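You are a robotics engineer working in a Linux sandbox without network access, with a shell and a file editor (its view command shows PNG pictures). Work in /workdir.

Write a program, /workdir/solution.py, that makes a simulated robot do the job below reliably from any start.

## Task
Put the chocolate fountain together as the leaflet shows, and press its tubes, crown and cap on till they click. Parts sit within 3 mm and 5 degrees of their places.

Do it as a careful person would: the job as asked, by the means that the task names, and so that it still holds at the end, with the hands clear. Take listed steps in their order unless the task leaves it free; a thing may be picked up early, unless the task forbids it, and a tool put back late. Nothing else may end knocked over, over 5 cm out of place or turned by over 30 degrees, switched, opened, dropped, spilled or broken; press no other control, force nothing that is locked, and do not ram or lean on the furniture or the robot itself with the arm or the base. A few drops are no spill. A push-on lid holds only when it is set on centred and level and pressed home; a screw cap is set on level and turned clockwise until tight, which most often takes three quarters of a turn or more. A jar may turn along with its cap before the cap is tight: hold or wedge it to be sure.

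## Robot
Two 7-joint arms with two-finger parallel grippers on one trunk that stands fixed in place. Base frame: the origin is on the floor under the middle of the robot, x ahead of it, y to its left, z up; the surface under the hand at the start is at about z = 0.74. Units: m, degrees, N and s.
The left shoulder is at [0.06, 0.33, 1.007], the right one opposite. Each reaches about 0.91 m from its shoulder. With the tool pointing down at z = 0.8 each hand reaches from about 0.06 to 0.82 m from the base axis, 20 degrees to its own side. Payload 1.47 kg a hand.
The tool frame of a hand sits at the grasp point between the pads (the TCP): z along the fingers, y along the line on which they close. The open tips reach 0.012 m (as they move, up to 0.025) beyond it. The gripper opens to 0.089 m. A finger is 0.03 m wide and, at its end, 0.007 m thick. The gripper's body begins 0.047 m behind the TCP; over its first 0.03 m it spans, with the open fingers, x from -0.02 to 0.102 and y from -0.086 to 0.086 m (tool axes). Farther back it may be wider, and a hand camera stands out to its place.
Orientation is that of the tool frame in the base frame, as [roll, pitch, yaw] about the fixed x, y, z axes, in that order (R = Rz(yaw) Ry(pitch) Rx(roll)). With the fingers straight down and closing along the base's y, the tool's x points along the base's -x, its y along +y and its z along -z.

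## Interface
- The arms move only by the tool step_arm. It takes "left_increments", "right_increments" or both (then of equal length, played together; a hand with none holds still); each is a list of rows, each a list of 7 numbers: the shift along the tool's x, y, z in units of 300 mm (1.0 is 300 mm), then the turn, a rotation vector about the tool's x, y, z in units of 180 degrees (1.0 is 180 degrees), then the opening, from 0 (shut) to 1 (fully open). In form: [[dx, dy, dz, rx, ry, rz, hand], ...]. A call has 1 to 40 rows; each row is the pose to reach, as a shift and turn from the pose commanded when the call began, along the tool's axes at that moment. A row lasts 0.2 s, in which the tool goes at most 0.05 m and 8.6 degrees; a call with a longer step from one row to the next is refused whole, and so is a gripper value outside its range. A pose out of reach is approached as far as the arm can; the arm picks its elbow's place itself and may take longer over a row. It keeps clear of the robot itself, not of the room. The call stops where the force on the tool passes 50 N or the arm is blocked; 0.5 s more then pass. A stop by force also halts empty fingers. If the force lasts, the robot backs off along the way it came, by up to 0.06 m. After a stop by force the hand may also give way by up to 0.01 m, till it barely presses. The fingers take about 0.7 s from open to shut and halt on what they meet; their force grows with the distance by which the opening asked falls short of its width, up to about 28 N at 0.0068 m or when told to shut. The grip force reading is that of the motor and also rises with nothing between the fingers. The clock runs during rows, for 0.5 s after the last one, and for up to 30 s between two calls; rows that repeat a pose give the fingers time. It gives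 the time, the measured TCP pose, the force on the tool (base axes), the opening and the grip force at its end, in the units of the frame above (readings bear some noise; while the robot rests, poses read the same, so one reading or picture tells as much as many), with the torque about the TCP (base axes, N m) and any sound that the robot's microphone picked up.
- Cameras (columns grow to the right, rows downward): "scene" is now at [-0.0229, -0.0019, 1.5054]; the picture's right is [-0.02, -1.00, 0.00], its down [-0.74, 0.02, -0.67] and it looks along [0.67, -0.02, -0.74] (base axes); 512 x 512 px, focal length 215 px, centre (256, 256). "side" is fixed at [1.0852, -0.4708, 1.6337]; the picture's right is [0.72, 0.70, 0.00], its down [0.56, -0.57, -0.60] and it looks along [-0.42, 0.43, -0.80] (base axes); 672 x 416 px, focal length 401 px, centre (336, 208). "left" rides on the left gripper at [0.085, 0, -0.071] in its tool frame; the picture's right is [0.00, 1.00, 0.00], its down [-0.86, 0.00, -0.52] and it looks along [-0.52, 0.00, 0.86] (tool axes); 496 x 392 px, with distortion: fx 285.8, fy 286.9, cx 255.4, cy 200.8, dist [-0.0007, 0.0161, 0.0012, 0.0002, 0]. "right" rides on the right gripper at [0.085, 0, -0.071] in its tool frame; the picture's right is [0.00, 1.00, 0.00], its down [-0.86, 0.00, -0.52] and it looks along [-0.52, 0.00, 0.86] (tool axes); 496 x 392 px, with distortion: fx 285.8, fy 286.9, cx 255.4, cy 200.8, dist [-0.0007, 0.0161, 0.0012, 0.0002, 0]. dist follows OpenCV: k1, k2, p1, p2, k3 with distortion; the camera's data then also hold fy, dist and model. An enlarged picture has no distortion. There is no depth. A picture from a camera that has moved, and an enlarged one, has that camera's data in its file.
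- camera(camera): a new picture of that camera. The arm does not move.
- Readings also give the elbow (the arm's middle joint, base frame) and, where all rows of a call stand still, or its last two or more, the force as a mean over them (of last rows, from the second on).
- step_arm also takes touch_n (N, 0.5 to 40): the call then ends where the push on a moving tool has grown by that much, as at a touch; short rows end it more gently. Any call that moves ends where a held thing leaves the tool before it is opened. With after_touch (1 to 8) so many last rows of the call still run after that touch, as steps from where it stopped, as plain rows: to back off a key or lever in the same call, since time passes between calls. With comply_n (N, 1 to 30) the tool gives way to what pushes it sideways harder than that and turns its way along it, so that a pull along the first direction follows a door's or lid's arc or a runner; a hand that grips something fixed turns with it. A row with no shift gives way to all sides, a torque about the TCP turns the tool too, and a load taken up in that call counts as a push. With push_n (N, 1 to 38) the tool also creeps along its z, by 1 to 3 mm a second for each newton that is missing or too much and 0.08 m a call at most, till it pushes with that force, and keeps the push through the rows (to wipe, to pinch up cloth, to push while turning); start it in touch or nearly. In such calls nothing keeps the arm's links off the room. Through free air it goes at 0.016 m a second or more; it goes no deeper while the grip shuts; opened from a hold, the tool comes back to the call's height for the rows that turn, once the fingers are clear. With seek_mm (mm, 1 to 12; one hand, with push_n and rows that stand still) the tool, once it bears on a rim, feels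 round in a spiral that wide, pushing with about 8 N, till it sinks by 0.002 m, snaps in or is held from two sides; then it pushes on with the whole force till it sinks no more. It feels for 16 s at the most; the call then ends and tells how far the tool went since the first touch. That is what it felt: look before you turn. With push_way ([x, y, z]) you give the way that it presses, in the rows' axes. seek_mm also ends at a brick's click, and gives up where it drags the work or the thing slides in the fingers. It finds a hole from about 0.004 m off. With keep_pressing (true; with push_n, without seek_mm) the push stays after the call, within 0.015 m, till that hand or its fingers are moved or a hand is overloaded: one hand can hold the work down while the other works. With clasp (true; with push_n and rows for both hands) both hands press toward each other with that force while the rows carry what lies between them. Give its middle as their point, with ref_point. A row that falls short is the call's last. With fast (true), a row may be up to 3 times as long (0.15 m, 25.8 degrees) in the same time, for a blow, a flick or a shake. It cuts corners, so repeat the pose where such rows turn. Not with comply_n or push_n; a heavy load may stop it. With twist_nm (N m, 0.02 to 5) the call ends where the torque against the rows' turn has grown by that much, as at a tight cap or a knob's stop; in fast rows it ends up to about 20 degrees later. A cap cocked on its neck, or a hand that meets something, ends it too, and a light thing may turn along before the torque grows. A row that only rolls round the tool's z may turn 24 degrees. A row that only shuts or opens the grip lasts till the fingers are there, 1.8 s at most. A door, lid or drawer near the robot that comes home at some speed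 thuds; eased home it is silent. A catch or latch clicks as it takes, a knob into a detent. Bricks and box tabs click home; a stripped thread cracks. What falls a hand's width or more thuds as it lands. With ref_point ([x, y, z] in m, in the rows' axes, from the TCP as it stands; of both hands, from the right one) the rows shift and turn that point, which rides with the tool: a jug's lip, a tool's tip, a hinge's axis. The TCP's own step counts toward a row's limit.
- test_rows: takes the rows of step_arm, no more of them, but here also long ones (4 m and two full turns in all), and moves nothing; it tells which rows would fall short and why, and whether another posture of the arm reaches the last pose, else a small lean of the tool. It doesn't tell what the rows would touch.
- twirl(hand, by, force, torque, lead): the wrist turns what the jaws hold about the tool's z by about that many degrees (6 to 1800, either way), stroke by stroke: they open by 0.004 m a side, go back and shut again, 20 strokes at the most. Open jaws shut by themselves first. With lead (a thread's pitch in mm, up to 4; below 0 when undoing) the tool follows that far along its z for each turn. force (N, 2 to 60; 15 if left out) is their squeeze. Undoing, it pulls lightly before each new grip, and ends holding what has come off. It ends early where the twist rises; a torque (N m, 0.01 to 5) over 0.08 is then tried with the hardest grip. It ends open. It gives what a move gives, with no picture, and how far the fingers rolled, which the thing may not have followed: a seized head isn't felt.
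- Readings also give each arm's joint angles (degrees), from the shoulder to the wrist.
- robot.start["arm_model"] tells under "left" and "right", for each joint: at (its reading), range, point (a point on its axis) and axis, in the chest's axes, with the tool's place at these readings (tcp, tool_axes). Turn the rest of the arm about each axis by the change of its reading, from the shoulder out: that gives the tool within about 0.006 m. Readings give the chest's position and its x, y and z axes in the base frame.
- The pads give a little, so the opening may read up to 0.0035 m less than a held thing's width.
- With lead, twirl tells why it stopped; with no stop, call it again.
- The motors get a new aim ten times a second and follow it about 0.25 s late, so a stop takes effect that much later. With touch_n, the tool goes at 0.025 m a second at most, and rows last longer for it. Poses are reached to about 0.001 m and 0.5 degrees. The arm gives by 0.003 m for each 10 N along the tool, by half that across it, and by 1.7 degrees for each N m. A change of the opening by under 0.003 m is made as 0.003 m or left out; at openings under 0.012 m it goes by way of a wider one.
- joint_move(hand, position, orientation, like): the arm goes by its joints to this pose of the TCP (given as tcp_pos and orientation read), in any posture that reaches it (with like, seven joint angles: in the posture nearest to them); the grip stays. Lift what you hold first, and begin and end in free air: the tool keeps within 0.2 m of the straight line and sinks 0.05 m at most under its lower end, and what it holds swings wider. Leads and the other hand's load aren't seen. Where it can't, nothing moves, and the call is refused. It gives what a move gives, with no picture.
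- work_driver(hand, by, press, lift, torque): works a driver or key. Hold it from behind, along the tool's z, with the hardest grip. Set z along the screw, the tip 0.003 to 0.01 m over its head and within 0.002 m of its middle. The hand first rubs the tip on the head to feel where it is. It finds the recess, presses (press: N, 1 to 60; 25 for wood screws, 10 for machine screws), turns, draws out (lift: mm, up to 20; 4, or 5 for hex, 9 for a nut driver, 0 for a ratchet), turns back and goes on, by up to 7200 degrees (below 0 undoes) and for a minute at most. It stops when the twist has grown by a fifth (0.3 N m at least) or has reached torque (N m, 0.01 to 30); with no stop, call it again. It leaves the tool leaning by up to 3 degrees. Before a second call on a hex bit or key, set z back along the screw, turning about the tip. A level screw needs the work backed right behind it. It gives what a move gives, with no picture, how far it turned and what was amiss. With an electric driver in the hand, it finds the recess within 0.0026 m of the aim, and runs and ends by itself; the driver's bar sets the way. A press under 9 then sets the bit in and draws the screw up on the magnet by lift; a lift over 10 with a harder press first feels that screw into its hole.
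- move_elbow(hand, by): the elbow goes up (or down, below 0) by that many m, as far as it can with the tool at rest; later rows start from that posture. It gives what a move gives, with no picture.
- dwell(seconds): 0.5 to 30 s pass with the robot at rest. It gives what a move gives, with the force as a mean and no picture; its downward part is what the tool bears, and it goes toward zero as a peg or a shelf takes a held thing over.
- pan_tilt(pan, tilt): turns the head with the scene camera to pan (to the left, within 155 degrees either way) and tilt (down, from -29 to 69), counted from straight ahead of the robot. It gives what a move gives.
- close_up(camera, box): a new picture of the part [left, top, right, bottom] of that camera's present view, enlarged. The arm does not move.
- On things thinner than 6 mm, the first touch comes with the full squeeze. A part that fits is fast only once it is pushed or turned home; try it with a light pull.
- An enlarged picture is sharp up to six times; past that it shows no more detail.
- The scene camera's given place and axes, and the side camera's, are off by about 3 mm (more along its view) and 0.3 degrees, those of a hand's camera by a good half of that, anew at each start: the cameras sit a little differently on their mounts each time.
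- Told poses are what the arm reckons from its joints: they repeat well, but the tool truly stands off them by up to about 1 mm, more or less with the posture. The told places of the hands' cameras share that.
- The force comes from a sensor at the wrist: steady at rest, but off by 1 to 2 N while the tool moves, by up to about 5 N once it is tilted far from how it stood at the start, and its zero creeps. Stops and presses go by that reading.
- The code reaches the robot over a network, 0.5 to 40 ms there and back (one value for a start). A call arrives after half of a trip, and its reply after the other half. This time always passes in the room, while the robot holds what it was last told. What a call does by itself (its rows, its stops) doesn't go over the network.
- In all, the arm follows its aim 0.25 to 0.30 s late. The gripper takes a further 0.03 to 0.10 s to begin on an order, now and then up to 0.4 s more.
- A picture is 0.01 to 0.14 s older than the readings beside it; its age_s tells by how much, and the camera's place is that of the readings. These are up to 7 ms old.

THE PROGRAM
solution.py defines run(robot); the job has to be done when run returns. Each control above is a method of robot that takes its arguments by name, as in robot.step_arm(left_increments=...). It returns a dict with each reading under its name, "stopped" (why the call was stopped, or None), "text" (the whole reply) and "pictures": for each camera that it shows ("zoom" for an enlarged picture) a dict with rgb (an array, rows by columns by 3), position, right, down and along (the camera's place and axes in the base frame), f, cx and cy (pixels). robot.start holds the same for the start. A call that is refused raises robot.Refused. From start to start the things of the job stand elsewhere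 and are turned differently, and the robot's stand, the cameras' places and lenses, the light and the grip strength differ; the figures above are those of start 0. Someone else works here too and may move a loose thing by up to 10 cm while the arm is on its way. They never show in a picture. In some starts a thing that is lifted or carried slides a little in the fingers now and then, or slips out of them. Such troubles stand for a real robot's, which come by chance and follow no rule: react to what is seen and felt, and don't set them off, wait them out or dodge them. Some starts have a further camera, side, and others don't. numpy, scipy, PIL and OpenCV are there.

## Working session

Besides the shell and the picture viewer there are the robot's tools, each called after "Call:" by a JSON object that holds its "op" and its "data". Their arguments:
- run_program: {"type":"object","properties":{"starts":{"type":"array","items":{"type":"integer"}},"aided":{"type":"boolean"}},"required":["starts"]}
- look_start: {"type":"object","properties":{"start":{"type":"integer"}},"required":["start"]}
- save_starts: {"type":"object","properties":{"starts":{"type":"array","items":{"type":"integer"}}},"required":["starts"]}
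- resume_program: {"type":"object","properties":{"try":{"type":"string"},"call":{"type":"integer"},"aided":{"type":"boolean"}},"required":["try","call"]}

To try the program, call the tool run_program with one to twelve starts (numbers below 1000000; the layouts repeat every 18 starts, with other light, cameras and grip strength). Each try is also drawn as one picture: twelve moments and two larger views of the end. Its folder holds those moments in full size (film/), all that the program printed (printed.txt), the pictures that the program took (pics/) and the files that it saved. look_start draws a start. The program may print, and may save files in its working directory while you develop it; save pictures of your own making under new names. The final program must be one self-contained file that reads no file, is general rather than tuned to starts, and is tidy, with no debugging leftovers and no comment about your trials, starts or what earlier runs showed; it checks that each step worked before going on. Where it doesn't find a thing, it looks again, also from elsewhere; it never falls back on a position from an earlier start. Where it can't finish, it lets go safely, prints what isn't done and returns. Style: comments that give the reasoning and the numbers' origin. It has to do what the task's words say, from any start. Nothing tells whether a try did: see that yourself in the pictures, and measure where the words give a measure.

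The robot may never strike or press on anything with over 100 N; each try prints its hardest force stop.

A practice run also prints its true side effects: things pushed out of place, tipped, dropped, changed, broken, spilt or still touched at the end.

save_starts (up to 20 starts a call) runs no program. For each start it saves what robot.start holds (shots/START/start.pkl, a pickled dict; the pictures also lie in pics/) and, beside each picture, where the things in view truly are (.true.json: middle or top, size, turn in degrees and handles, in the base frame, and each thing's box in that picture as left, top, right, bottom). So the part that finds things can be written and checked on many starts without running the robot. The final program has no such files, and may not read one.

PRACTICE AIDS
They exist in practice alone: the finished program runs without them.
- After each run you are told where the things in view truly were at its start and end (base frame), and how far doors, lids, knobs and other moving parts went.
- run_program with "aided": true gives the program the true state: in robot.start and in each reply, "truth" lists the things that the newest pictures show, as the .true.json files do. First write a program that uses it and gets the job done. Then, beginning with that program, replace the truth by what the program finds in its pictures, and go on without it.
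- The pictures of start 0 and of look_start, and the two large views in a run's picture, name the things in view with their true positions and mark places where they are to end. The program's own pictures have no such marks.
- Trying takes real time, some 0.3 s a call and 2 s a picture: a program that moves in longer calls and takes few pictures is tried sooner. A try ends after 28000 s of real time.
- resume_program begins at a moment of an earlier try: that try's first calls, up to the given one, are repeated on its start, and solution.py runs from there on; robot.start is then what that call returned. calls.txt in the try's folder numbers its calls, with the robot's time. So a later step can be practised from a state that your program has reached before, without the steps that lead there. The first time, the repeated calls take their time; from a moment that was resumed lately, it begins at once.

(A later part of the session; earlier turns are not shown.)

```bash
cd /workdir && cat src/70_job.py
```

```text
# ---------------------------------------------------------------------------------------------
# The job
# ---------------------------------------------------------------------------------------------

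TOUCH = 5        # N; the force reading wanders by 1 to 2 N while the tool moves
FULL_PRESS = 42  # N; push fits take up to 35 N, and the arm stops by itself at 50 N
ATTEMPTS = 6     # for each step


class Job:
    def __init__(self, robot):
        self.robot = robot
        self.arms = [Arm(robot, hand) for hand in HANDS]
        self.scene = Scene(robot, self.arms)
        self.done, self.earlier_clicks, self.upset, self.has_gripped = [], 0, True, False

    def other(self, arm):
        return self.arms[arm is self.arms[0]]

    def room(self, arm, *without):
        return Room(arm, self.scene.obstacles(*without), self.other(arm), self.scene.wall)

    def rooms(self, *without):
        return [self.room(arm, *without) for arm in self.arms]

    def clicks(self):
        """The clicks that were heard since the last part was brought over the fountain."""
        return sum(arm.clicks for arm in self.arms) - self.earlier_clicks

    # ----- Getting about

    def travel(self, arm, goal):
        """Go to a posture in legs so short that the robot takes each of them straight by its joints."""
        path = self.room(arm).route(goal)
        for a, b in zip(path, path[1:]):
            for q in np.linspace(a, b, int(effort(b - a) / 45) + 2)[1:]:
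                arm.swing(q)

    def park(self, arm):
        if np.abs(PARK - arm.q[:6]).max() > 12:
            self.travel(arm, np.r_[PARK, np.clip(arm.q[6], -150, 150)])

    def send(self, arm, goal, opening):
        """Send an empty hand to work, once the other one is out of the way."""
        self.park(self.other(arm))
        arm.glide(opening=opening)
        self.travel(arm, goal)

    def bring(self, arm, point, axis=UP, **options):
        """Move the carried part so that its underside is at the point and its axis as given."""
        R = turn_onto(arm.carried().axis, axis) @ arm.R
        stopped = arm.glide(point - R @ arm.held.p, R, **options)
        self.check_grip(arm)
        return stopped

    def check_grip(self, arm):
        if arm.is_shut():
            raise Setback(f"the {arm.load} has slipped out of the hand")

    # ----- Looking

    def clear_the_view(self):
        """Raise the hands over the tallest part, park them, and calibrate their cameras."""
        for arm in self.arms:
            calibrated = self.scene.calibrate(arm)
            arm.glide(np.r_[arm.p[:2], 1.15])
            self.park(arm)
            if not calibrated:
                self.scene.calibrate(arm)

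    def get_bearings(self):
        """Measure the base from close by, and set the head camera right by that."""
        scene = self.scene
        base = scene.find("base")
        plan = best_plan(self.rooms(), grasps("basin"), scene.seat("basin"))
        if not plan.arm:
            raise Setback("the base is out of reach")
        self.send(plan.arm, plan.stance.first, FULL_OPENING)
        error = scene.fountain_error(scene.look(plan.arm.hand, base.centre, 0.11), 0.012)
        if error is None:
            raise Setback("the base isn't where it was")
        scene.shift(["base"], error * LEVEL)
        self.park(plan.arm)
        error = scene.fountain_error(scene.look("scene", base.centre, 0.15), 0.012)
        if error is None:
            raise Setback("the base isn't where it was")
        scene.offsets["scene"] -= error
        scene.shift([name for name in scene.things if name != "base"], -error * LEVEL)

    def views(self):
        """Views of the table: from the head, then from the hands, held high over its far and near parts."""
        yield self.scene.overview()
        # A hand camera looks 31 degrees off its fingers, so with this turn it looks straight down.
        R = turn([0, 1, 0], -31) @ turn([1, 0, 0], 180)
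        for (x, y), (arm, side) in itertools.product(((0.72, 0.14), (0.5, 0.3)), zip(self.arms, (1, -1))):
            (q,) = arm.kinematics.postures(np.array([[x, side * y, 1.12]]), R[None], ROLLS[None])
            self.send(arm, q[np.nanargmin(effort(q - np.r_[PARK, 0]))], 0)
            yield self.scene.mosaic(arm.hand)

    def look_around(self):
        """Survey the table from one place after another until the base and all loose parts are sure."""
        scene = self.scene
        for arm in self.arms:
            self.park(arm)
        for view in self.views():
            scene.survey(view, askew=self.has_gripped)
            if set(scene.doubtful()) <= {"stand"}:
                break

    # ----- Taking and leaving parts

    def plan(self, name, aside):
        """A plan to fit the part; failing that, or to put it aside, a plan and a place on the table."""
        seat, body, rooms = self.scene.seat(name), self.scene.find(name), self.rooms(name)
        fitting = [grasp for grasp in grasps(name) if grasp.fits]
        plan = best_plan(rooms, [] if aside else fitting, body, seat, rise_of(name))
        if plan.arm:
            return plan, None
        usable = [(-best_plan(rooms, [grasp], body).cost, grasp) for grasp in grasps(name)]
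        usable = [grasp for merit, grasp in best_of(usable, 12) if np.isfinite(merit)]
        options = []
        for place in self.free_places(name, [tilt for tilt in body.shape.tilts if tilt < 180]):
            plan = best_plan(rooms, usable, body, place)
            sequel = best_plan(rooms, fitting if plan.arm else [], place, seat, rise_of(name))
            if sequel.arm:
                options.append((-plan.cost - sequel.cost, plan, place))
        if not options:
            raise Setback(f"there is no way to take hold of the {name}")
        return best_of(options, 1)[0][1:]

    def free_places(self, name, tilts):
        """The ways for a part to rest at the two spots with room all round that are handiest for the hands."""
        (near, right), (_, left) = self.scene.table
        spots = grid(np.arange(near + 0.1, 0.7, 0.02), np.arange(right + 0.1, left - 0.1, 0.02), [TABLE]).reshape(-1, 3)
        bodies = self.scene.others(name) + [self.scene.seat("basin").moved(-SEATS["basin"] * UP)]
        room = np.min([body.distance(spots + 0.015 * UP) for body in bodies], 0)
        for y in (0.15, -0.15):
            spot = spots[np.argmax(room - 0.1 * norm(spots[:, :2] - [0.45, y]))]
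            for R, height in SHAPES[name].rests(45, tilts):
                yield Body.around(SHAPES[name], spot + height * UP, R)

    def face(self, name, aside):
        """Bring a hand before the part and measure that; plan anew if it lies much otherwise than thought."""
        scene = self.scene
        for _ in range(3):
            (_, arm, grasp, stance), place = self.plan(name, aside)
            self.send(arm, stance.first, grasp.width + 2 * PLAY)
            scene.see_part(scene.look_at(arm, scene.things[name]), name)
            scene.see_neighbours(arm, name)
            stance = self.room(arm, name).stance(grasp, scene.things[name], arm.q, travel=0.1)
            if stance and effort(stance.first - arm.q) < 25:
                self.travel(arm, stance.first)
                return arm, grasp, stance, place
        raise Setback(f"the hand found no stance at the {name}")

    def close_on(self, arm, name, grasp, stance):
        """Go in along the fingers, with a last look on the way in case the part has been moved, and grip."""
        way, before = stance.R[:, 2], self.scene.things[name]
        arm.glide(stance.p - 0.04 * way, stance.R, touch_n=TOUCH)
        view = self.scene.look_at(arm, before)
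        seen = self.scene.see_part(view, name) if self.scene.in_sight(view, name) else before
        if norm(seen.centre - before.centre) > 0.006 or angle(seen.axis, before.axis) > 8:
            raise Setback(f"the {name} has moved")
        # The hand's true height is up to 1 mm off its reading; more than that is the camera's error.
        goal = stance.p + np.clip(seen.centre - before.centre, [-1, -1, -0.001], [1, 1, 0.001])
        for short in (0.012, 0):
            if arm.glide(goal - short * way, stance.R, touch_n=TOUCH) and norm(arm.p - goal) > 0.003:
                raise Setback(f"the hand met something on its way to the {name}")
        arm.glide(opening=0, rest=2)
        self.has_gripped = True
        if abs(arm.width - grasp.width) > 0.003:
            raise Setback(f"the fingers didn't close on the {name}")

    def pick(self, name, aside=False):
        """Take the part up. Returns the arm, and the place where the part has to be set down first, if any."""
        arm, grasp, stance, place = self.face(name, aside)
        try:
            self.close_on(arm, name, grasp, stance)
        except Setback:
            arm.glide(opening=grasp.width + 2 * PLAY)
            arm.glide(stance.p - APPROACH * stance.R[:, 2], speed=0.1)
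            raise
        # The closing pads have centred the part between them.
        held = self.scene.things.pop(name).into(arm.p, arm.R)
        arm.load, arm.held = name, held.moved(-held.centre * [0, 1, 0])
        self.lift(arm, LIFT)
        expected = arm.carried()
        self.scene.see_load(arm)
        # A part that has slid down in the fingers isn't clear of its stand or its neighbours yet.
        self.lift(arm, expected.centre[2] - arm.carried().centre[2])
        return arm, place

    def lift(self, arm, by=0.0):
        """Lift the load straight up; if it is on the fountain's pin or auger, all the way off that."""
        off_seat = arm.carried().p - self.scene.seat(arm.load).p
        if norm(off_seat * LEVEL) < 0.03:
            by = rise_of(arm.load) - off_seat[2]
        if by > 0.01:
            arm.glide(arm.p + by * UP, speed=0.06)
        self.check_grip(arm)

    def hover(self, arm, target, rise):
        """Carry the load to hang over its target, in a stance that suits the way it now sits in the hand."""
        stance = self.room(arm).stance(arm.grasp(), target, arm.q, rise)
        if not stance:
            raise Setback(f"the {arm.load} sits badly in the hand")
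        self.travel(arm, stance.first)
        self.check_grip(arm)

    def let_go(self, arm):
        arm.load, arm.held = None, None
        arm.glide(opening=arm.width + 2 * PLAY, rest=1)
        arm.glide(arm.p - APPROACH * arm.R[:, 2], speed=0.1)

    def set_down(self, arm, place):
        self.hover(arm, place, LIFT)
        self.bring(arm, place.p - 0.006 * UP, place.axis, touch_n=3)
        self.scene.things[arm.load] = place
        self.let_go(arm)

    def put_back(self, arm):
        """Set the load down on the table: so that it rests, or failing that, tilted as it hangs."""
        room = self.room(arm)
        for tilts in ([tilt for tilt in arm.held.shape.tilts if tilt < 180], [angle(arm.carried().axis, UP)]):
            places = self.free_places(arm.load, tilts)
            stances = [(room.stance(arm.grasp(), place, arm.q, LIFT), place) for place in places]
            options = [(-stance.cost, place) for stance, place in stances if stance]
            if options:
                return self.set_down(arm, best_of(options, 1)[0][1])
        raise Setback(f"there is no place to set the {arm.load} down")

    def make_room(self, name):
        """Put a part aside if it would be much harder to take once the fountain stands over it."""
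        scene, earlier = self.scene, list(SEATS)[:list(SEATS).index(name)]
        if norm(scene.find(name).centre - scene.things["base"].p) < 0.22:
            later = self.rooms(name, *earlier)
            for room in later:
                room.bodies += [scene.seat(part) for part in earlier]
            costs = [best_plan(rooms, grasps(name), scene.things[name]).cost for rooms in (self.rooms(name), later)]
            if costs[1] > costs[0] + 3:
                self.set_down(*self.pick(name, aside=True))

    # ----- Fitting parts

    def height(self, arm):
        """How far the carried part is over its seat."""
        return arm.carried().p[2] - self.scene.seat(arm.load).p[2]

    def lower(self, arm, height):
        """Lower the part to a height over its seat. It may brush a chamfer; on a rim, it feels for the hole."""
        for _ in range(6):
            before = self.height(arm)
            if before < max(height, 0.003):
                return True
            stopped = self.bring(arm, self.scene.seat(arm.load).p + height * UP, touch_n=TOUCH)
            # Rims lie 9 mm or more over the seats, so a touch within 5 mm of the seat is the seat.
            if not stopped or self.height(arm) < 0.005:
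                return True
            if self.height(arm) > before - 0.001:
                arm.glide(push_n=8, seek_mm=4, push_way=(-UP @ arm.R).tolist(), rest=3)
                self.check_grip(arm)
                self.scene.see_load(arm)
        return False

    def slide_on(self, arm, name):
        """Lower the part to 20 mm over its joint, measure both sides of that, and lower it home."""
        depth = joint_depth(name)
        if not self.lower(arm, depth + 0.02):
            return False
        self.scene.see_load(arm)
        self.scene.see_fountain(arm, name)
        # The arm ignores changes under 1 mm, so it is centred in the course of longer steps down.
        return all(self.lower(arm, height) for height in (depth + 0.012, depth + 0.004, -0.004))

    def put(self, arm, name):
        scene = self.scene
        self.earlier_clicks += self.clicks()
        for _ in range(4):
            self.hover(arm, scene.seat(name), rise_of(name))
            if scene.see_load(arm) or scene.follow_fountain(scene.look("scene", scene.seat("basin").p, 0.22)):
                continue
            self.bring(arm, scene.seat(name).p + (rise_of(name) - 0.004) * UP)
            if self.slide_on(arm, name):
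                break
            self.lift(arm)
        else:
            raise Setback(f"the {name} doesn't slide on")
        if "tube" in name:
            # Its flange backs the pads. Crown and cap would slide in them, and are pressed afterwards.
            self.press(arm)
        self.let_go(arm)
        self.check(arm, name)

    def check(self, arm, name):
        self.scene.see_on_fountain(self.scene.look_at(arm, self.scene.seat(name)), name)
        if name not in self.scene.fitted:
            raise Setback(f"the {name} doesn't sit in its place")

    def press(self, arm):
        """From a touch, press straight down in steps of about 3 N till a click is heard, then ease off."""
        zero, lowest = arm.force, arm.p[2] - 0.008
        for _ in range(22):
            load = arm.force - zero
            if self.clicks() or load[2] > FULL_PRESS - 3 or arm.p[2] < lowest:
                break
            # The arm gives by about 0.2 mm a newton: going with the side force keeps the push straight.
            # Open fingers spread by 0.1 mm a newton, and would jerk off the rim if told to come back.
            if arm.glide(arm.p + np.r_[0.0002 * load[:2], -0.002], opening=0 if arm.load else arm.width, rest=2):
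                break
        arm.glide(arm.p + 0.0005 * max(arm.force[2] - zero[2], 0) * UP, speed=0.03)

    def press_down(self, name):
        """Press a part that already sits in place with the fingertips."""
        scene = self.scene
        _, arm, grasp, stance = best_plan(self.rooms(name), presses(name), scene.seat(name))
        if not arm:
            raise Setback(f"there is no way to press the {name}")
        self.send(arm, stance.first, grasp.width)
        before = scene.seat(name)
        if scene.follow_fountain(scene.look(arm.hand)):
            raise Setback("the fountain has been moved")
        scene.see_fountain(arm, name)
        goal = stance.p + scene.seat(name).p - before.p
        arm.glide(goal + 0.015 * UP, stance.R, touch_n=TOUCH)
        # Pressed 2 mm off its middle, the cap cocks and doesn't click: the spots on either side get a turn too.
        for spot in goal + np.outer([0, 0.0025, -0.0025], unit(stance.R[:, 0] * LEVEL)):
            touched = any(arm.glide(spot + above * UP, stance.R, touch_n=3) for above in (0.006, -0.004))
            if touched and norm(arm.p - spot) < 0.007:
                self.press(arm)
            arm.glide(spot + 0.012 * UP, stance.R)
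            if self.clicks():
                break
        arm.glide(goal - APPROACH * stance.R[:, 2], speed=0.1)
        if not self.clicks():
            scene.forget(name)
            self.check(arm, name)
            raise Setback(f"the {name} doesn't click")

    def install(self, name):
        # A part that lies awkwardly is set down in the open and taken anew, twice at most.
        for _ in range(3):
            if name not in self.scene.fitted:
                arm, place = self.pick(name)
                if place:
                    self.set_down(arm, place)
                else:
                    self.put(arm, name)
        if name not in self.scene.fitted:
            raise Setback(f"there is no way to fit the {name}")
        if name in CLICKING and not self.clicks():
            self.press_down(name)
        self.earlier_clicks += self.clicks()
        self.done.append(name)

    # ----- Seeing it through

    def empty_hands(self):
        for arm in self.arms:
            if arm.load:
                # Fingers that have lost their load need a moment to shut.
                arm.glide(rest=3)
                if arm.is_shut():
                    self.let_go(arm)
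                else:
                    self.lift(arm)
                    self.put_back(arm)

    def persist(self, step, *arguments):
        """Do a step; after a setback, start it afresh with empty hands and a new look at the table."""
        for attempt in range(1, ATTEMPTS + 1):
            try:
                if self.upset:
                    self.empty_hands()
                    self.look_around()
                    self.upset = False
                return step(*arguments)
            except Setback:
                self.upset = True
                if attempt == ATTEMPTS:
                    raise

    def assemble(self):
        self.clear_the_view()
        self.persist(self.get_bearings)
        for name in list(SEATS)[2:]:
            # This only makes the later steps easier, so they are tried even where it fails.
            with contextlib.suppress(Setback):
                self.persist(self.make_room, name)
        for name in SEATS:
            self.persist(self.install, name)

    def withdraw(self):
        self.empty_hands()
        for arm in self.arms:
            self.park(arm)


def run(robot):
    job = Job(robot)
    for stage in (job.assemble, job.withdraw):
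        try:
            stage()
        except (Setback, robot.Refused) as reason:
            print(f"Stopped: {reason}.")
    undone = [name for name in SEATS if name not in job.done]
    print(f"Not done: {', '.join(undone)}." if undone else "The fountain is together.")
```

```bash
cd /workdir && cat src/20_kin.py src/40_arm.py src/50_plan.py
```

```text
# ---------------------------------------------------------------------------------------------
# Arm kinematics
# ---------------------------------------------------------------------------------------------

# Modified Denavit-Hartenberg rows (twist in degrees, length, offset) from the shoulder to the TCP.
# They are the distances between the joint axes that robot.start["arm_model"] lists.
LINKS = ((0, 0, 0), (-90, 0, 0), (90, 0, 0.293), (90, 0.0525, 0), (90, 0.0775, 0.3425), (90, 0, 0),
         (-90, 0.076, 0.247))


def link_turn(index, q):
    """Rotation from one link to the next, for an array of joint angles in radians."""
    twist = np.full_like(q, np.radians(LINKS[index][0]))
    c, s, ct, st = np.cos(q), np.sin(q), np.cos(twist), np.sin(twist)
    return np.stack([c, -s, 0 * c, ct * s, ct * c, -st, st * s, st * c, ct], -1).reshape(q.shape + (3, 3))


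class Kinematics:
    """Forward and closed-form inverse kinematics of one arm; angles are in degrees, as read."""

    def __init__(self, start, hand):
        model = start["arm_model"][hand]
        self.shoulder = np.array(start["chest position"]) + model["point"][0]
        self.low, self.high = np.array(model["range"]).T
        # The left arm reads its roll joints mirrored, and both read the elbow as a bend.
        mirror = np.sign(model["axis"][0][2])
        self.sign = np.array([mirror, 1, mirror, -1, mirror, 1, mirror])
        self.zero = np.array([0, 0, 0, 180, 0, 0, 0])

    def frames(self, q):
        """Origins (n, 7, 3) and axes (n, 7, 3, 3) of the links; the last one is the tool."""
        q = np.radians(np.atleast_2d(q) - self.zero) * self.sign
        p, R = np.tile(self.shoulder, (len(q), 1)), np.tile(np.eye(3), (len(q), 1, 1))
        origins, axes = [], []
        for i, (_, length, offset) in enumerate(LINKS):
            p = p + length * R[:, :, 0]
            R = R @ link_turn(i, q[:, i])
            p = p + offset * R[:, :, 2]
            origins.append(p)
            axes.append(R)
        return np.stack(origins, 1), np.stack(axes, 1)

    def follow(self, q, p, R):
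        """The postures (5, n, 7) on straight moves from q to the poses p, R.

        On such moves the robot turns its joints as little as it can, which foretells the elbow to 4 mm.
        """
        path = []
        for share in (1 / 4, 1 / 3, 1 / 2, 1, 1):
            origins, axes = self.frames(q)
            hinges = axes[..., 2] * self.sign[:, None]
            slopes = np.concatenate([np.cross(hinges, origins[:, -1:] - origins), hinges], -1)
            error = np.hstack([p - origins[:, -1], np.cross(axes[:, -1], R, axis=1).sum(-1) / 2])
            normal = slopes.transpose(0, 2, 1) @ slopes + 1e-5 * np.eye(6)
            q = q + share * np.degrees(slopes @ np.linalg.solve(normal, error[..., None]))[..., 0]
            path.append(q)

    def postures(self, p, R, rolls):
        """All postures for tool poses p (n, 3), R (n, 3, 3) with the last joint at rolls (n, m).

        The last joint fixes the wrist point, whose distance from the shoulder fixes the elbow.
        The forearm then has two places and the shoulder two ways to give each of them.
        The result is (n, 4 m, 7), NaN where there is no posture within the joints' ranges.
        """
        q7 = np.radians(rolls) * self.sign[6]
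        R6 = R[:, None] @ np.swapaxes(link_turn(6, q7), -1, -2)
        wrist = (p - LINKS[6][2] * R[:, :, 2])[:, None] - LINKS[6][1] * R6[..., 0] - self.shoulder
        (_, _, d3), (_, a4, _), (_, a5, d5) = LINKS[2:5]
        upper, fore = np.hypot(d3, a4), np.hypot(d5, a5)
        found = []
        with np.errstate(invalid="ignore"):
            inner = np.arccos((upper ** 2 + fore ** 2 - norm(wrist) ** 2) / (2 * upper * fore))
            q4 = inner - np.arctan2(a4, d3) - np.arctan2(a5, d5)
            # The line from shoulder to wrist: its parts along and across the forearm.
            along = d5 + a4 * np.sin(q4) - d3 * np.cos(q4)
            aside = a5 + a4 * np.cos(q4) + d3 * np.sin(q4)
            w = np.einsum("nmij,nmi->nmj", R6, wrist)
            spread = np.arccos(along / np.hypot(w[..., 0], w[..., 1]))
            for q6 in np.arctan2(w[..., 0], w[..., 1]) + np.stack([spread, -spread]):
                q5 = np.arctan2(w[..., 2] / aside, (w[..., 0] * np.cos(q6) - w[..., 1] * np.sin(q6)) / aside)
                R3 = R6 @ np.swapaxes(link_turn(3, q4) @ link_turn(4, q5) @ link_turn(5, q6), -1, -2)
                for s in (1, -1):
                    q1 = np.arctan2(s * R3[..., 1, 2], s * R3[..., 0, 2])
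                    q2 = s * np.arccos(np.clip(R3[..., 2, 2], -1, 1))
                    q3 = np.arctan2(s * R3[..., 2, 1], -s * R3[..., 2, 0])
                    found.append(np.stack([q1, q2, q3, q4, q5, q6, q7], -1))
            q = (np.degrees(np.concatenate(found, 1)) * self.sign + self.zero + 180) % 360 - 180
            q[~((q >= self.low) & (q <= self.high)).all(-1)] = np.nan
        return q


# ---------------------------------------------------------------------------------------------
# The arms
# ---------------------------------------------------------------------------------------------

FULL_OPENING = 0.0888
PAD_BALLS = 40
ROLLS = np.arange(-172.0, 173.0, 8.0)
# What a hand camera sees of a finger, from the inner edge of its tip (mm; the corners are rounded).
FINGERS = {side: Block([(x, side * y, z) for x in (-15, 14.2) for y, z in ((0, -1.5), (7.7, -1.5), (8.7, -38.6), (0, -38.6))])
           for side in (1, -1)}
# Balls that cover the right arm in the head camera's pictures: link, place in its frame, radius (mm).
LINK_BALLS = np.array([
    (0, 0, 0, -150, 60), (0, 0, 0, -80, 65), (0, 0, 0, 0, 70),
    (1, 0, 0, 55, 65), (1, 0, -90, 60, 65), (1, 0, -105, 0, 62), (1, 0, -165, 20, 62),
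    (2, 5, 10, -65, 58), (2, 45, 25, -5, 64),
    (3, 0, 0, 40, 60), (3, 38, -32, 42, 58), (3, 28, -65, 35, 56), (3, 75, -65, 42, 56), (3, 60, -55, 0, 58),
    (3, 55, -115, 25, 56), (3, 77, -135, 5, 54),
    (4, 0, 5, -150, 52), (4, 0, 25, -110, 55), (4, 0, 40, -55, 52), (4, 0, 40, 0, 52),
    (5, 0, 0, 0, 48), (5, 36, 0, -20, 48), (5, 72, 0, -35, 48), (5, 70, -5, 0, 48), (5, 70, 40, -10, 50)])

# held: the part in the tool frame. fits: whether it can be put on the fountain when held like this.
Grasp = collections.namedtuple("Grasp", "cost held width fits")


class Setback(Exception):
    """A step didn't work; the part is looked for and tried again."""


def fingertip(width):
    """How far the tips reach beyond the TCP: they swing on 55 mm links, upright at 18 mm opening."""
    return np.sqrt(0.055 ** 2 - (width / 2 - 0.00894) ** 2) - 0.030


def hand_balls(width):
    """Balls (centres in the tool frame, radii) that fill the pads, links, body and camera of a hand."""
    y, tip = 500 * width, 1000 * fingertip(width)
    balls = [(x, side * (y + 4), tip - back, 4) for side in (1, -1)
             for x in np.linspace(-11, 11, 4) for back in np.linspace(4, 34, 5)]
    knuckle_y, knuckle_z = 45 + 0.73 * y, -38 - 0.62 * y
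    for side in (1, -1):
        balls += [(x, side * (y + 11), tip - back, 9) for x in (-5, 5) for back in (42, 54, 66)]
        balls += [(0, side * knuckle_y, knuckle_z, 9), (0, side * (knuckle_y + y + 14) / 2, (knuckle_z + tip - 40) / 2, 9)]
        balls += [(side * 14, aside, -54, 8) for aside in range(-40, 41, 16)]
        balls += [(0, side * 20, -80, 30), (0, side * 8, -108, 38), (0, side * 8, -135, 38), (87, side * 5, -81, 17),
                  (-48, side * 6, -92, 11), (-48, side * 6, -110, 11)]
    balls += [(65, 0, -100, 13), (48, 0, -112, 13), (0, -40, -163, 15), (0, 0, -170, 42)]
    balls = np.array(balls) / 1000
    return balls[:, :3], balls[:, 3]


def load_balls(body):
    """Balls that wrap a carried part: a string along its axis and a ring round its widest edge."""
    shape = body.shape
    r, z = shape.rz[shape.rz[:, 0].argmax()]
    ring = r * heading(np.arange(0, 360, 20.0)) + z * UP
    string = np.outer(np.linspace(0, shape.height, 8), UP)
    return body.p + np.vstack([ring, string]) @ body.R.T, np.r_[np.full(18, r / 6), np.full(8, min(r, 0.02))]


class Arm:
    """One arm: its last readings, its load (a name, and held as a body in the tool frame), its moves."""

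    def __init__(self, robot, hand):
        self.robot, self.hand, self.kinematics = robot, hand, Kinematics(robot.start, hand)
        self.clicks = 0
        self.note(robot.start)
        self.opening, self.load, self.held = self.width, None, None

    def note(self, reply):
        self.p, self.q, self.force, self.width = (np.array(reply[f"{self.hand}_{key}"])[()]
                                                  for key in ("tcp_pos", "joint angles", "ft_force", "width"))
        self.R = Rotation.from_euler("xyz", reply[f"{self.hand}_orientation"], degrees=True).as_matrix()
        self.clicks += bool(re.search(r"^heard.*(snap|click)", reply["text"], re.MULTILINE))
        return reply

    def glide(self, p=None, R=None, opening=None, speed=0.2, rest=0, **options):
        """Move the tool in a straight line, then stay there for rest rows. Returns why it stopped short, if so."""
        shift = np.zeros(3) if p is None else (p - self.p) @ self.R
        twist = np.zeros(3) if R is None else np.degrees(turn_vector(self.R.T @ R))
        self.opening = self.opening if opening is None else opening
        count = int(np.ceil(max(min(norm(shift) / (0.2 * speed), 40 - rest), norm(twist) / 7, 1)))
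        rows = [[*(shift * s / 0.3).tolist(), *(twist * s / 180).tolist(), float(min(self.opening / FULL_OPENING, 1))]
                for s in [*np.linspace(0, 1, count + 1)[1:], *[1] * rest]]
        return self.note(self.robot.step_arm(**{f"{self.hand}_increments": rows}, **options))["stopped"]

    def swing(self, q):
        """Move by the joints to the posture q. With a load, long moves may be refused: they are halved."""
        origins, axes = self.kinematics.frames(q)
        orientation = Rotation.from_matrix(axes[0, -1]).as_euler("xyz", degrees=True)
        try:
            reply = self.robot.joint_move(hand=self.hand, position=origins[0, -1].tolist(),
                                          orientation=orientation.tolist(), like=q.tolist())
        except self.robot.Refused:
            if effort(q - self.q) < 8:
                raise Setback("the robot refuses the way") from None
            self.swing((self.q + q) / 2)
            return self.swing(q)
        if self.note(reply)["stopped"]:
            raise Setback("the arm was stopped on its way")

    def is_shut(self):
        return self.width < 0.004

    def grasp(self):
        return Grasp(0, self.held, self.width, True)

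    def carried(self):
        return self.held.out_of(self.p, self.R)

    def fingers(self):
        return [Body(shape, np.array([0, side * self.width / 2, fingertip(self.width)]), np.eye(3)).out_of(self.p, self.R)
                for side, shape in FINGERS.items()]

    def link_balls(self, q):
        """Balls from the shoulder over the elbow to the wrist, for postures q (n, 7)."""
        origins, axes = self.kinematics.frames(q)
        link, centres = LINK_BALLS[:, 0], LINK_BALLS[:, 1:4] / 1000
        # The left arm is the right one's mirror image; sideways is z and y by turns along the arm.
        centres[np.arange(len(link)), 1 + link % 2] *= self.kinematics.sign[0]
        return origins[:, link] + np.einsum("nbij,bj->nbi", axes[:, link], centres), LINK_BALLS[:, 4] / 1000

    def balls(self, q):
        """Balls for the whole arm with its hand and its load, for postures q (n, 7)."""
        origins, axes = self.kinematics.frames(q)
        groups = [hand_balls(self.width)] + ([load_balls(self.held)] if self.held else [])
        groups = [self.link_balls(q)] + [(origins[:, -1:] + centres @ axes[:, -1].transpose(0, 2, 1), radii)
                                         for centres, radii in groups]
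        return np.concatenate([centres for centres, _ in groups], 1), np.concatenate([radii for _, radii in groups])

    def heap(self):
        centres, radii = self.balls(self.q)
        count = len(radii) - (len(load_balls(self.held)[1]) if self.held else 0)
        return Balls(centres[0, :count], radii[:count])


# ---------------------------------------------------------------------------------------------
# Planning: grasps, the arm's stance for each, and the way there
# ---------------------------------------------------------------------------------------------

PARK = np.array([-30.0, -38, 0, 122, 0, 85])  # the first six joints: the hand is out of the head's view
PLAY = 0.006       # room between each open pad and the part
APPROACH = 0.10    # length of the straight approach along the fingers
LIFT = 0.08        # height of the straight lift off the table
LEAST_GAP = 0.003  # to anything that is not to be touched; the hand cameras measure to about 1 mm

# p, R: the tool at the part. first, last: the postures before and after the straight moves there.
Stance = collections.namedtuple("Stance", "cost p R first last")
Plan = collections.namedtuple("Plan", "cost arm grasp stance")


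@functools.cache
def grasps(name):
    """The ways to hold a part across its axis, best first.

    lean is the angle between the fingers and the part's axis. At -45 degrees the hand passes by
    the auger and its camera looks at the joint from the side, so leans near that are preferred.
    """
    found = []
    for index, (radius, stop, end) in enumerate(np.array(BANDS[name]) / 1000):
        side, tip = np.sign(end - stop), np.array([0, 0, fingertip(2 * radius)])
        for lean in np.arange(-105, 105.1, 7.5):
            R = turn([0, 1, 0], 180 - lean)
            way, aside = R[:, 2], R[:, 0] * (-1 if lean > 0 else 1)
            lowest = min(way @ [x, 0, z] for x in (-0.015, 0.015) for z in (0, -0.038))
            for offset in np.arange(-0.0125, 0.008, 0.0025):
                start = offset * aside + lowest * way
                line = start + np.outer(np.arange(0, abs(end - stop), 0.0005), way)
                # The line of contact counts in full where it lies 4 mm or more inside the pad.
                inside = np.minimum(0.015 - np.abs(line[:, 0]), 0.019 - np.abs(line[:, 2] + 0.019))
                contact = np.clip(inside / 0.004, 0, 1)
                if contact.sum() * 0.0005 > 0.005 and inside.max() > 0.004:
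                    held = Body(SHAPES[name], tip + start - side * stop * way, R @ turn([0, 1, 0], 90 - 90 * side))
                    cost = 6 * (1 - contact.mean()) + abs(lean + 45) / 60 + 2 * shortfall(inside.max(), 0.01)
                    found.append(Grasp(cost, held, 2 * radius, index == 0))
    if name == "cap":
        # Held end to end, the cap can be fetched with the hand leaning far over, as from under the basin.
        shape = SHAPES[name]
        for x, end in itertools.product((-0.0105, 0, 0.0105), (-90, 90)):
            centre = np.array([x, 0, fingertip(shape.height) - 0.0045])
            found.append(Grasp(6, Body.around(shape, centre, turn([1, 0, 0], end)), shape.height, False))
    return sorted(found, key=lambda grasp: grasp.cost)


def presses(name):
    """The ways to set the fingertips on a part, in the form of grasps: flat, or by a corner."""
    width, height = np.array(CLICKING[name]) / 1000
    for lean in (0, -15, 15, -30, 30, -45, -60, 75):
        R = turn([0, 1, 0], 180 - lean)
        corner = np.array([-0.015 * np.sign(lean), 0, fingertip(width)])
        yield Grasp((lean != 0) + abs(lean) / 40, Body(SHAPES[name], corner - height * R[:, 2], R), width, False)


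def shortfall(value, enough):
    """A cost that rises from 0, where the value is enough, to 1, where it is nil."""
    return np.maximum(1 - value / enough, 0) ** 2


def effort(change):
    """The size of a change of posture; the joints near the hand sweep less room."""
    return norm(change * [1, 1, 0.8, 0.8, 0.5, 0.5, 0.25])


class Room:
    """All that one arm has to keep clear of: bodies, the other arm, table, wall and head pole."""

    def __init__(self, arm, bodies, other_arm, wall):
        self.arm, self.bodies, self.wall = arm, bodies, wall
        # Only one arm works at a time; the other is parked, with its hand turned any way.
        q = np.r_[PARK, 0]
        (centres,), radii = other_arm.link_balls(q)
        (origins,), (axes,) = other_arm.kinematics.frames(q)
        hand = origins[-1] - np.outer([0.01, 0.08, 0.16, 0.24], axes[-1, :, 2])
        self.others = Balls(np.vstack([centres, hand]), np.r_[radii + 0.01, 0.07, 0.11, 0.07, 0.07])

    def gaps(self, centres, radii):
        """The least gap for each set of balls (n, m, 3)."""
        # The table's height is known better than the places of things: 2 mm less room will do.
        gaps = np.minimum.reduce([centres[..., 2] - TABLE + 0.002, centres[..., 1] - self.wall,
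                                  norm(centres[..., :2] - [-0.05, 0]) - 0.08, centres[..., 0] + 0.3])
        low, high = centres.min((0, 1)) - 0.1, centres.max((0, 1)) + 0.1
        for body in self.bodies:
            if norm(np.clip(body.centre, low, high) - body.centre) < body.shape.size:
                gaps = np.minimum(gaps, body.distance(centres))
        for centre, radius in zip(self.others.centres, self.others.radii):
            if norm(np.clip(centre, low, high) - centre) < radius:
                gaps = np.minimum(gaps, norm(centres - centre) - radius)
        return (gaps - radii).min(-1)

    @staticmethod
    def own_gaps(centres, radii):
        """The gap between the hand with its load and its own arm up to the elbow."""
        inner, outer = np.flatnonzero(LINK_BALLS[:, 0] < 4), np.arange(len(LINK_BALLS), len(radii), 3)
        gaps = norm(centres[:, outer, None] - centres[:, None, inner]) - radii[outer, None] - radii[inner]
        return gaps.min((1, 2))

    def posture_gaps(self, q):
        balls = self.arm.balls(q)
        return np.minimum(self.gaps(*balls), self.own_gaps(*balls))

    def poses(self, grasp, body, rise):
        """The tool's free poses round the part's axis, with their costs."""
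        R = body.R @ grasp.held.R.T
        if body.lying:
            under, fingers = unit(np.cross(body.axis, np.cross(body.axis, UP))), R[:, 2]
            R = turn(body.axis, np.degrees(np.arctan2(np.cross(fingers, under) @ body.axis, fingers @ under))) @ R
        spins = np.arange(-60, 61, 5) if body.lying else np.arange(0, 360, 10)
        R = turn(body.axis, spins) @ R
        p = body.p - R @ grasp.held.p
        centres, radii = hand_balls(min(grasp.width + 2 * PLAY, FULL_OPENING))
        gaps = np.full(len(p), (grasp.held.distance(centres) - radii)[PAD_BALLS:].min() + 0.002)
        gaps[norm(p - LINKS[6][2] * R[:, :, 2] - self.arm.kinematics.shoulder) > 0.73] = 0
        # Steps of 20 mm are short enough that no rim slips between two places of the hand's body.
        way_in = np.linspace(p, p - APPROACH * R[:, :, 2], 6)
        for at in [*way_in, *np.linspace(p, p + rise * UP, round(rise / 0.02) + 1)[1:]]:
            free = gaps > LEAST_GAP
            if free.any():
                balls = at[free, None] + centres @ R[free].transpose(0, 2, 1)
                gaps[free] = np.minimum(gaps[free], self.gaps(balls, radii))
        free = gaps > LEAST_GAP
        return (6 * shortfall(gaps, 0.014) + body.lying * (spins / 35) ** 2)[free], p[free], R[free]

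    def strain(self, q):
        """The cost of joints near their ends or turning far, for n moves given as postures (m, n, 7)."""
        margin = np.minimum(q - self.arm.kinematics.low, self.arm.kinematics.high - q).min((0, -1))
        stride = np.ptp(q, axis=0).max(-1)
        return np.where((margin > 4) & (stride < 75), 4 * shortfall(margin, 25) + (stride / 60) ** 2, np.inf)

    def stance(self, grasp, body, near, drop=None, travel=1 / 200):
        """The best way to take a part at body, or to bring it there from drop above and leave it."""
        kinematics = self.arm.kinematics
        cost, p, R = self.poses(grasp, body, drop or LIFT)
        if not len(p):
            return None
        way = [p - APPROACH * R[:, :, 2], p, p + (drop or LIFT) * UP][::-1 if drop else 1]
        # Sift the postures as if the last joint kept still, then follow the best ones as the robot would.
        q = np.array([kinematics.postures(at, R, np.tile(ROLLS, (len(p), 1))) for at in way])
        cost = cost[:, None] + travel * norm(q[0] - near)
        rough = cost + self.strain(q)
        i, j = np.unravel_index(np.argsort(rough, None)[:min(80, np.isfinite(rough).sum())], rough.shape)
        if not len(i):
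            return None
        q = q[:1, i, j]
        for at in way[1:]:
            q = np.concatenate([q, kinematics.follow(q[-1], at[i], R[i])])
        some = q[[0, 2, 5, 7, 10]].reshape(-1, 7)
        room = np.minimum(self.gaps(*self.arm.link_balls(some)), self.own_gaps(*self.arm.balls(some)))
        room = room.reshape(5, -1).min(0)
        cost = np.where(room > 0.02, cost[i, j] + self.strain(q) + 9 * shortfall(room, 0.06), np.inf)
        k = cost.argmin()
        return Stance(cost[k], p[i[k]], R[i[k]], q[0, k], q[-1, k]) if np.isfinite(cost[k]) else None

    def route(self, goal):
        """Postures that lead to the goal: straight if that is free, else the shortest of a few detours."""
        ends, dice = np.array([self.arm.q, goal]), np.random.default_rng(0)
        end_gaps = self.posture_gaps(ends)

        def free(a, b):
            # The arm strays from the planned line, so it keeps its distance except near the two ends.
            q = np.linspace(a, b, int(effort(b - a) / 2) + 2)
            allowed = (end_gaps - 0.003 + 0.001 * effort(q[:, None] - ends)).min(1)
            return (self.posture_gaps(q) >= np.minimum(allowed, distance)).all()

        for distance in (0.04, 0.02):
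            if free(*ends):
                return ends
            paths = [self.detour(ends, free, dice) for _ in range(6)]
            if any(paths):
                return min(filter(None, paths), key=lambda path: (effort(np.diff(path, axis=0)) + 10).sum())
        raise Setback("there is no free way for the arm")

    def detour(self, ends, free, dice):
        """Grow a tree of free moves from each end, ever wider round the straight line, till they meet."""
        kinematics, trees = self.arm.kinematics, [[[end]] for end in ends]
        for attempt in range(400):
            q = ends[0] + dice.random() * (ends[1] - ends[0]) + dice.normal(0, 10 + attempt / 8, 7)
            q = np.clip(q, kinematics.low + 6, kinematics.high - 6)
            mine, theirs = trees[attempt % 2], trees[1 - attempt % 2]
            branch = min(mine, key=lambda path: effort(path[-1] - q))
            q = branch[-1] + (q - branch[-1]) * min(1, 40 / effort(q - branch[-1]))
            if free(branch[-1], q):
                mine.append(branch + [q])
                other = min(theirs, key=lambda path: effort(path[-1] - q))
                if free(q, other[-1]):
                    path = (mine[-1] + other[::-1])[::1 - 2 * (attempt % 2)]
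                    kept = [0]
                    while kept[-1] < len(path) - 1:
                        kept.append(next(k for k in range(len(path) - 1, 0, -1)
                                         if k == kept[-1] + 1 or free(path[kept[-1]], path[k])))
                    return [path[k] for k in kept]
        return None


def best_plan(rooms, choices, body, target=None, rise=LIFT):
    """The cheapest way for any of the arms to take a part at body and, if given, to leave it at target.

    Where there is none, the plan has no arm and an infinite cost.
    """
    best = Plan(np.inf, None, None, None)
    for grasp, room in itertools.product(choices, rooms):
        if grasp.cost + 1 < best.cost:
            take = room.stance(grasp, body, room.arm.q)
            if take and grasp.cost + take.cost < best.cost:
                leave = room.stance(grasp, target, take.last, rise) if target else take._replace(cost=0)
                if leave and grasp.cost + take.cost + leave.cost < best.cost:
                    best = Plan(grasp.cost + take.cost + leave.cost, room.arm, grasp, take)
    return best
```

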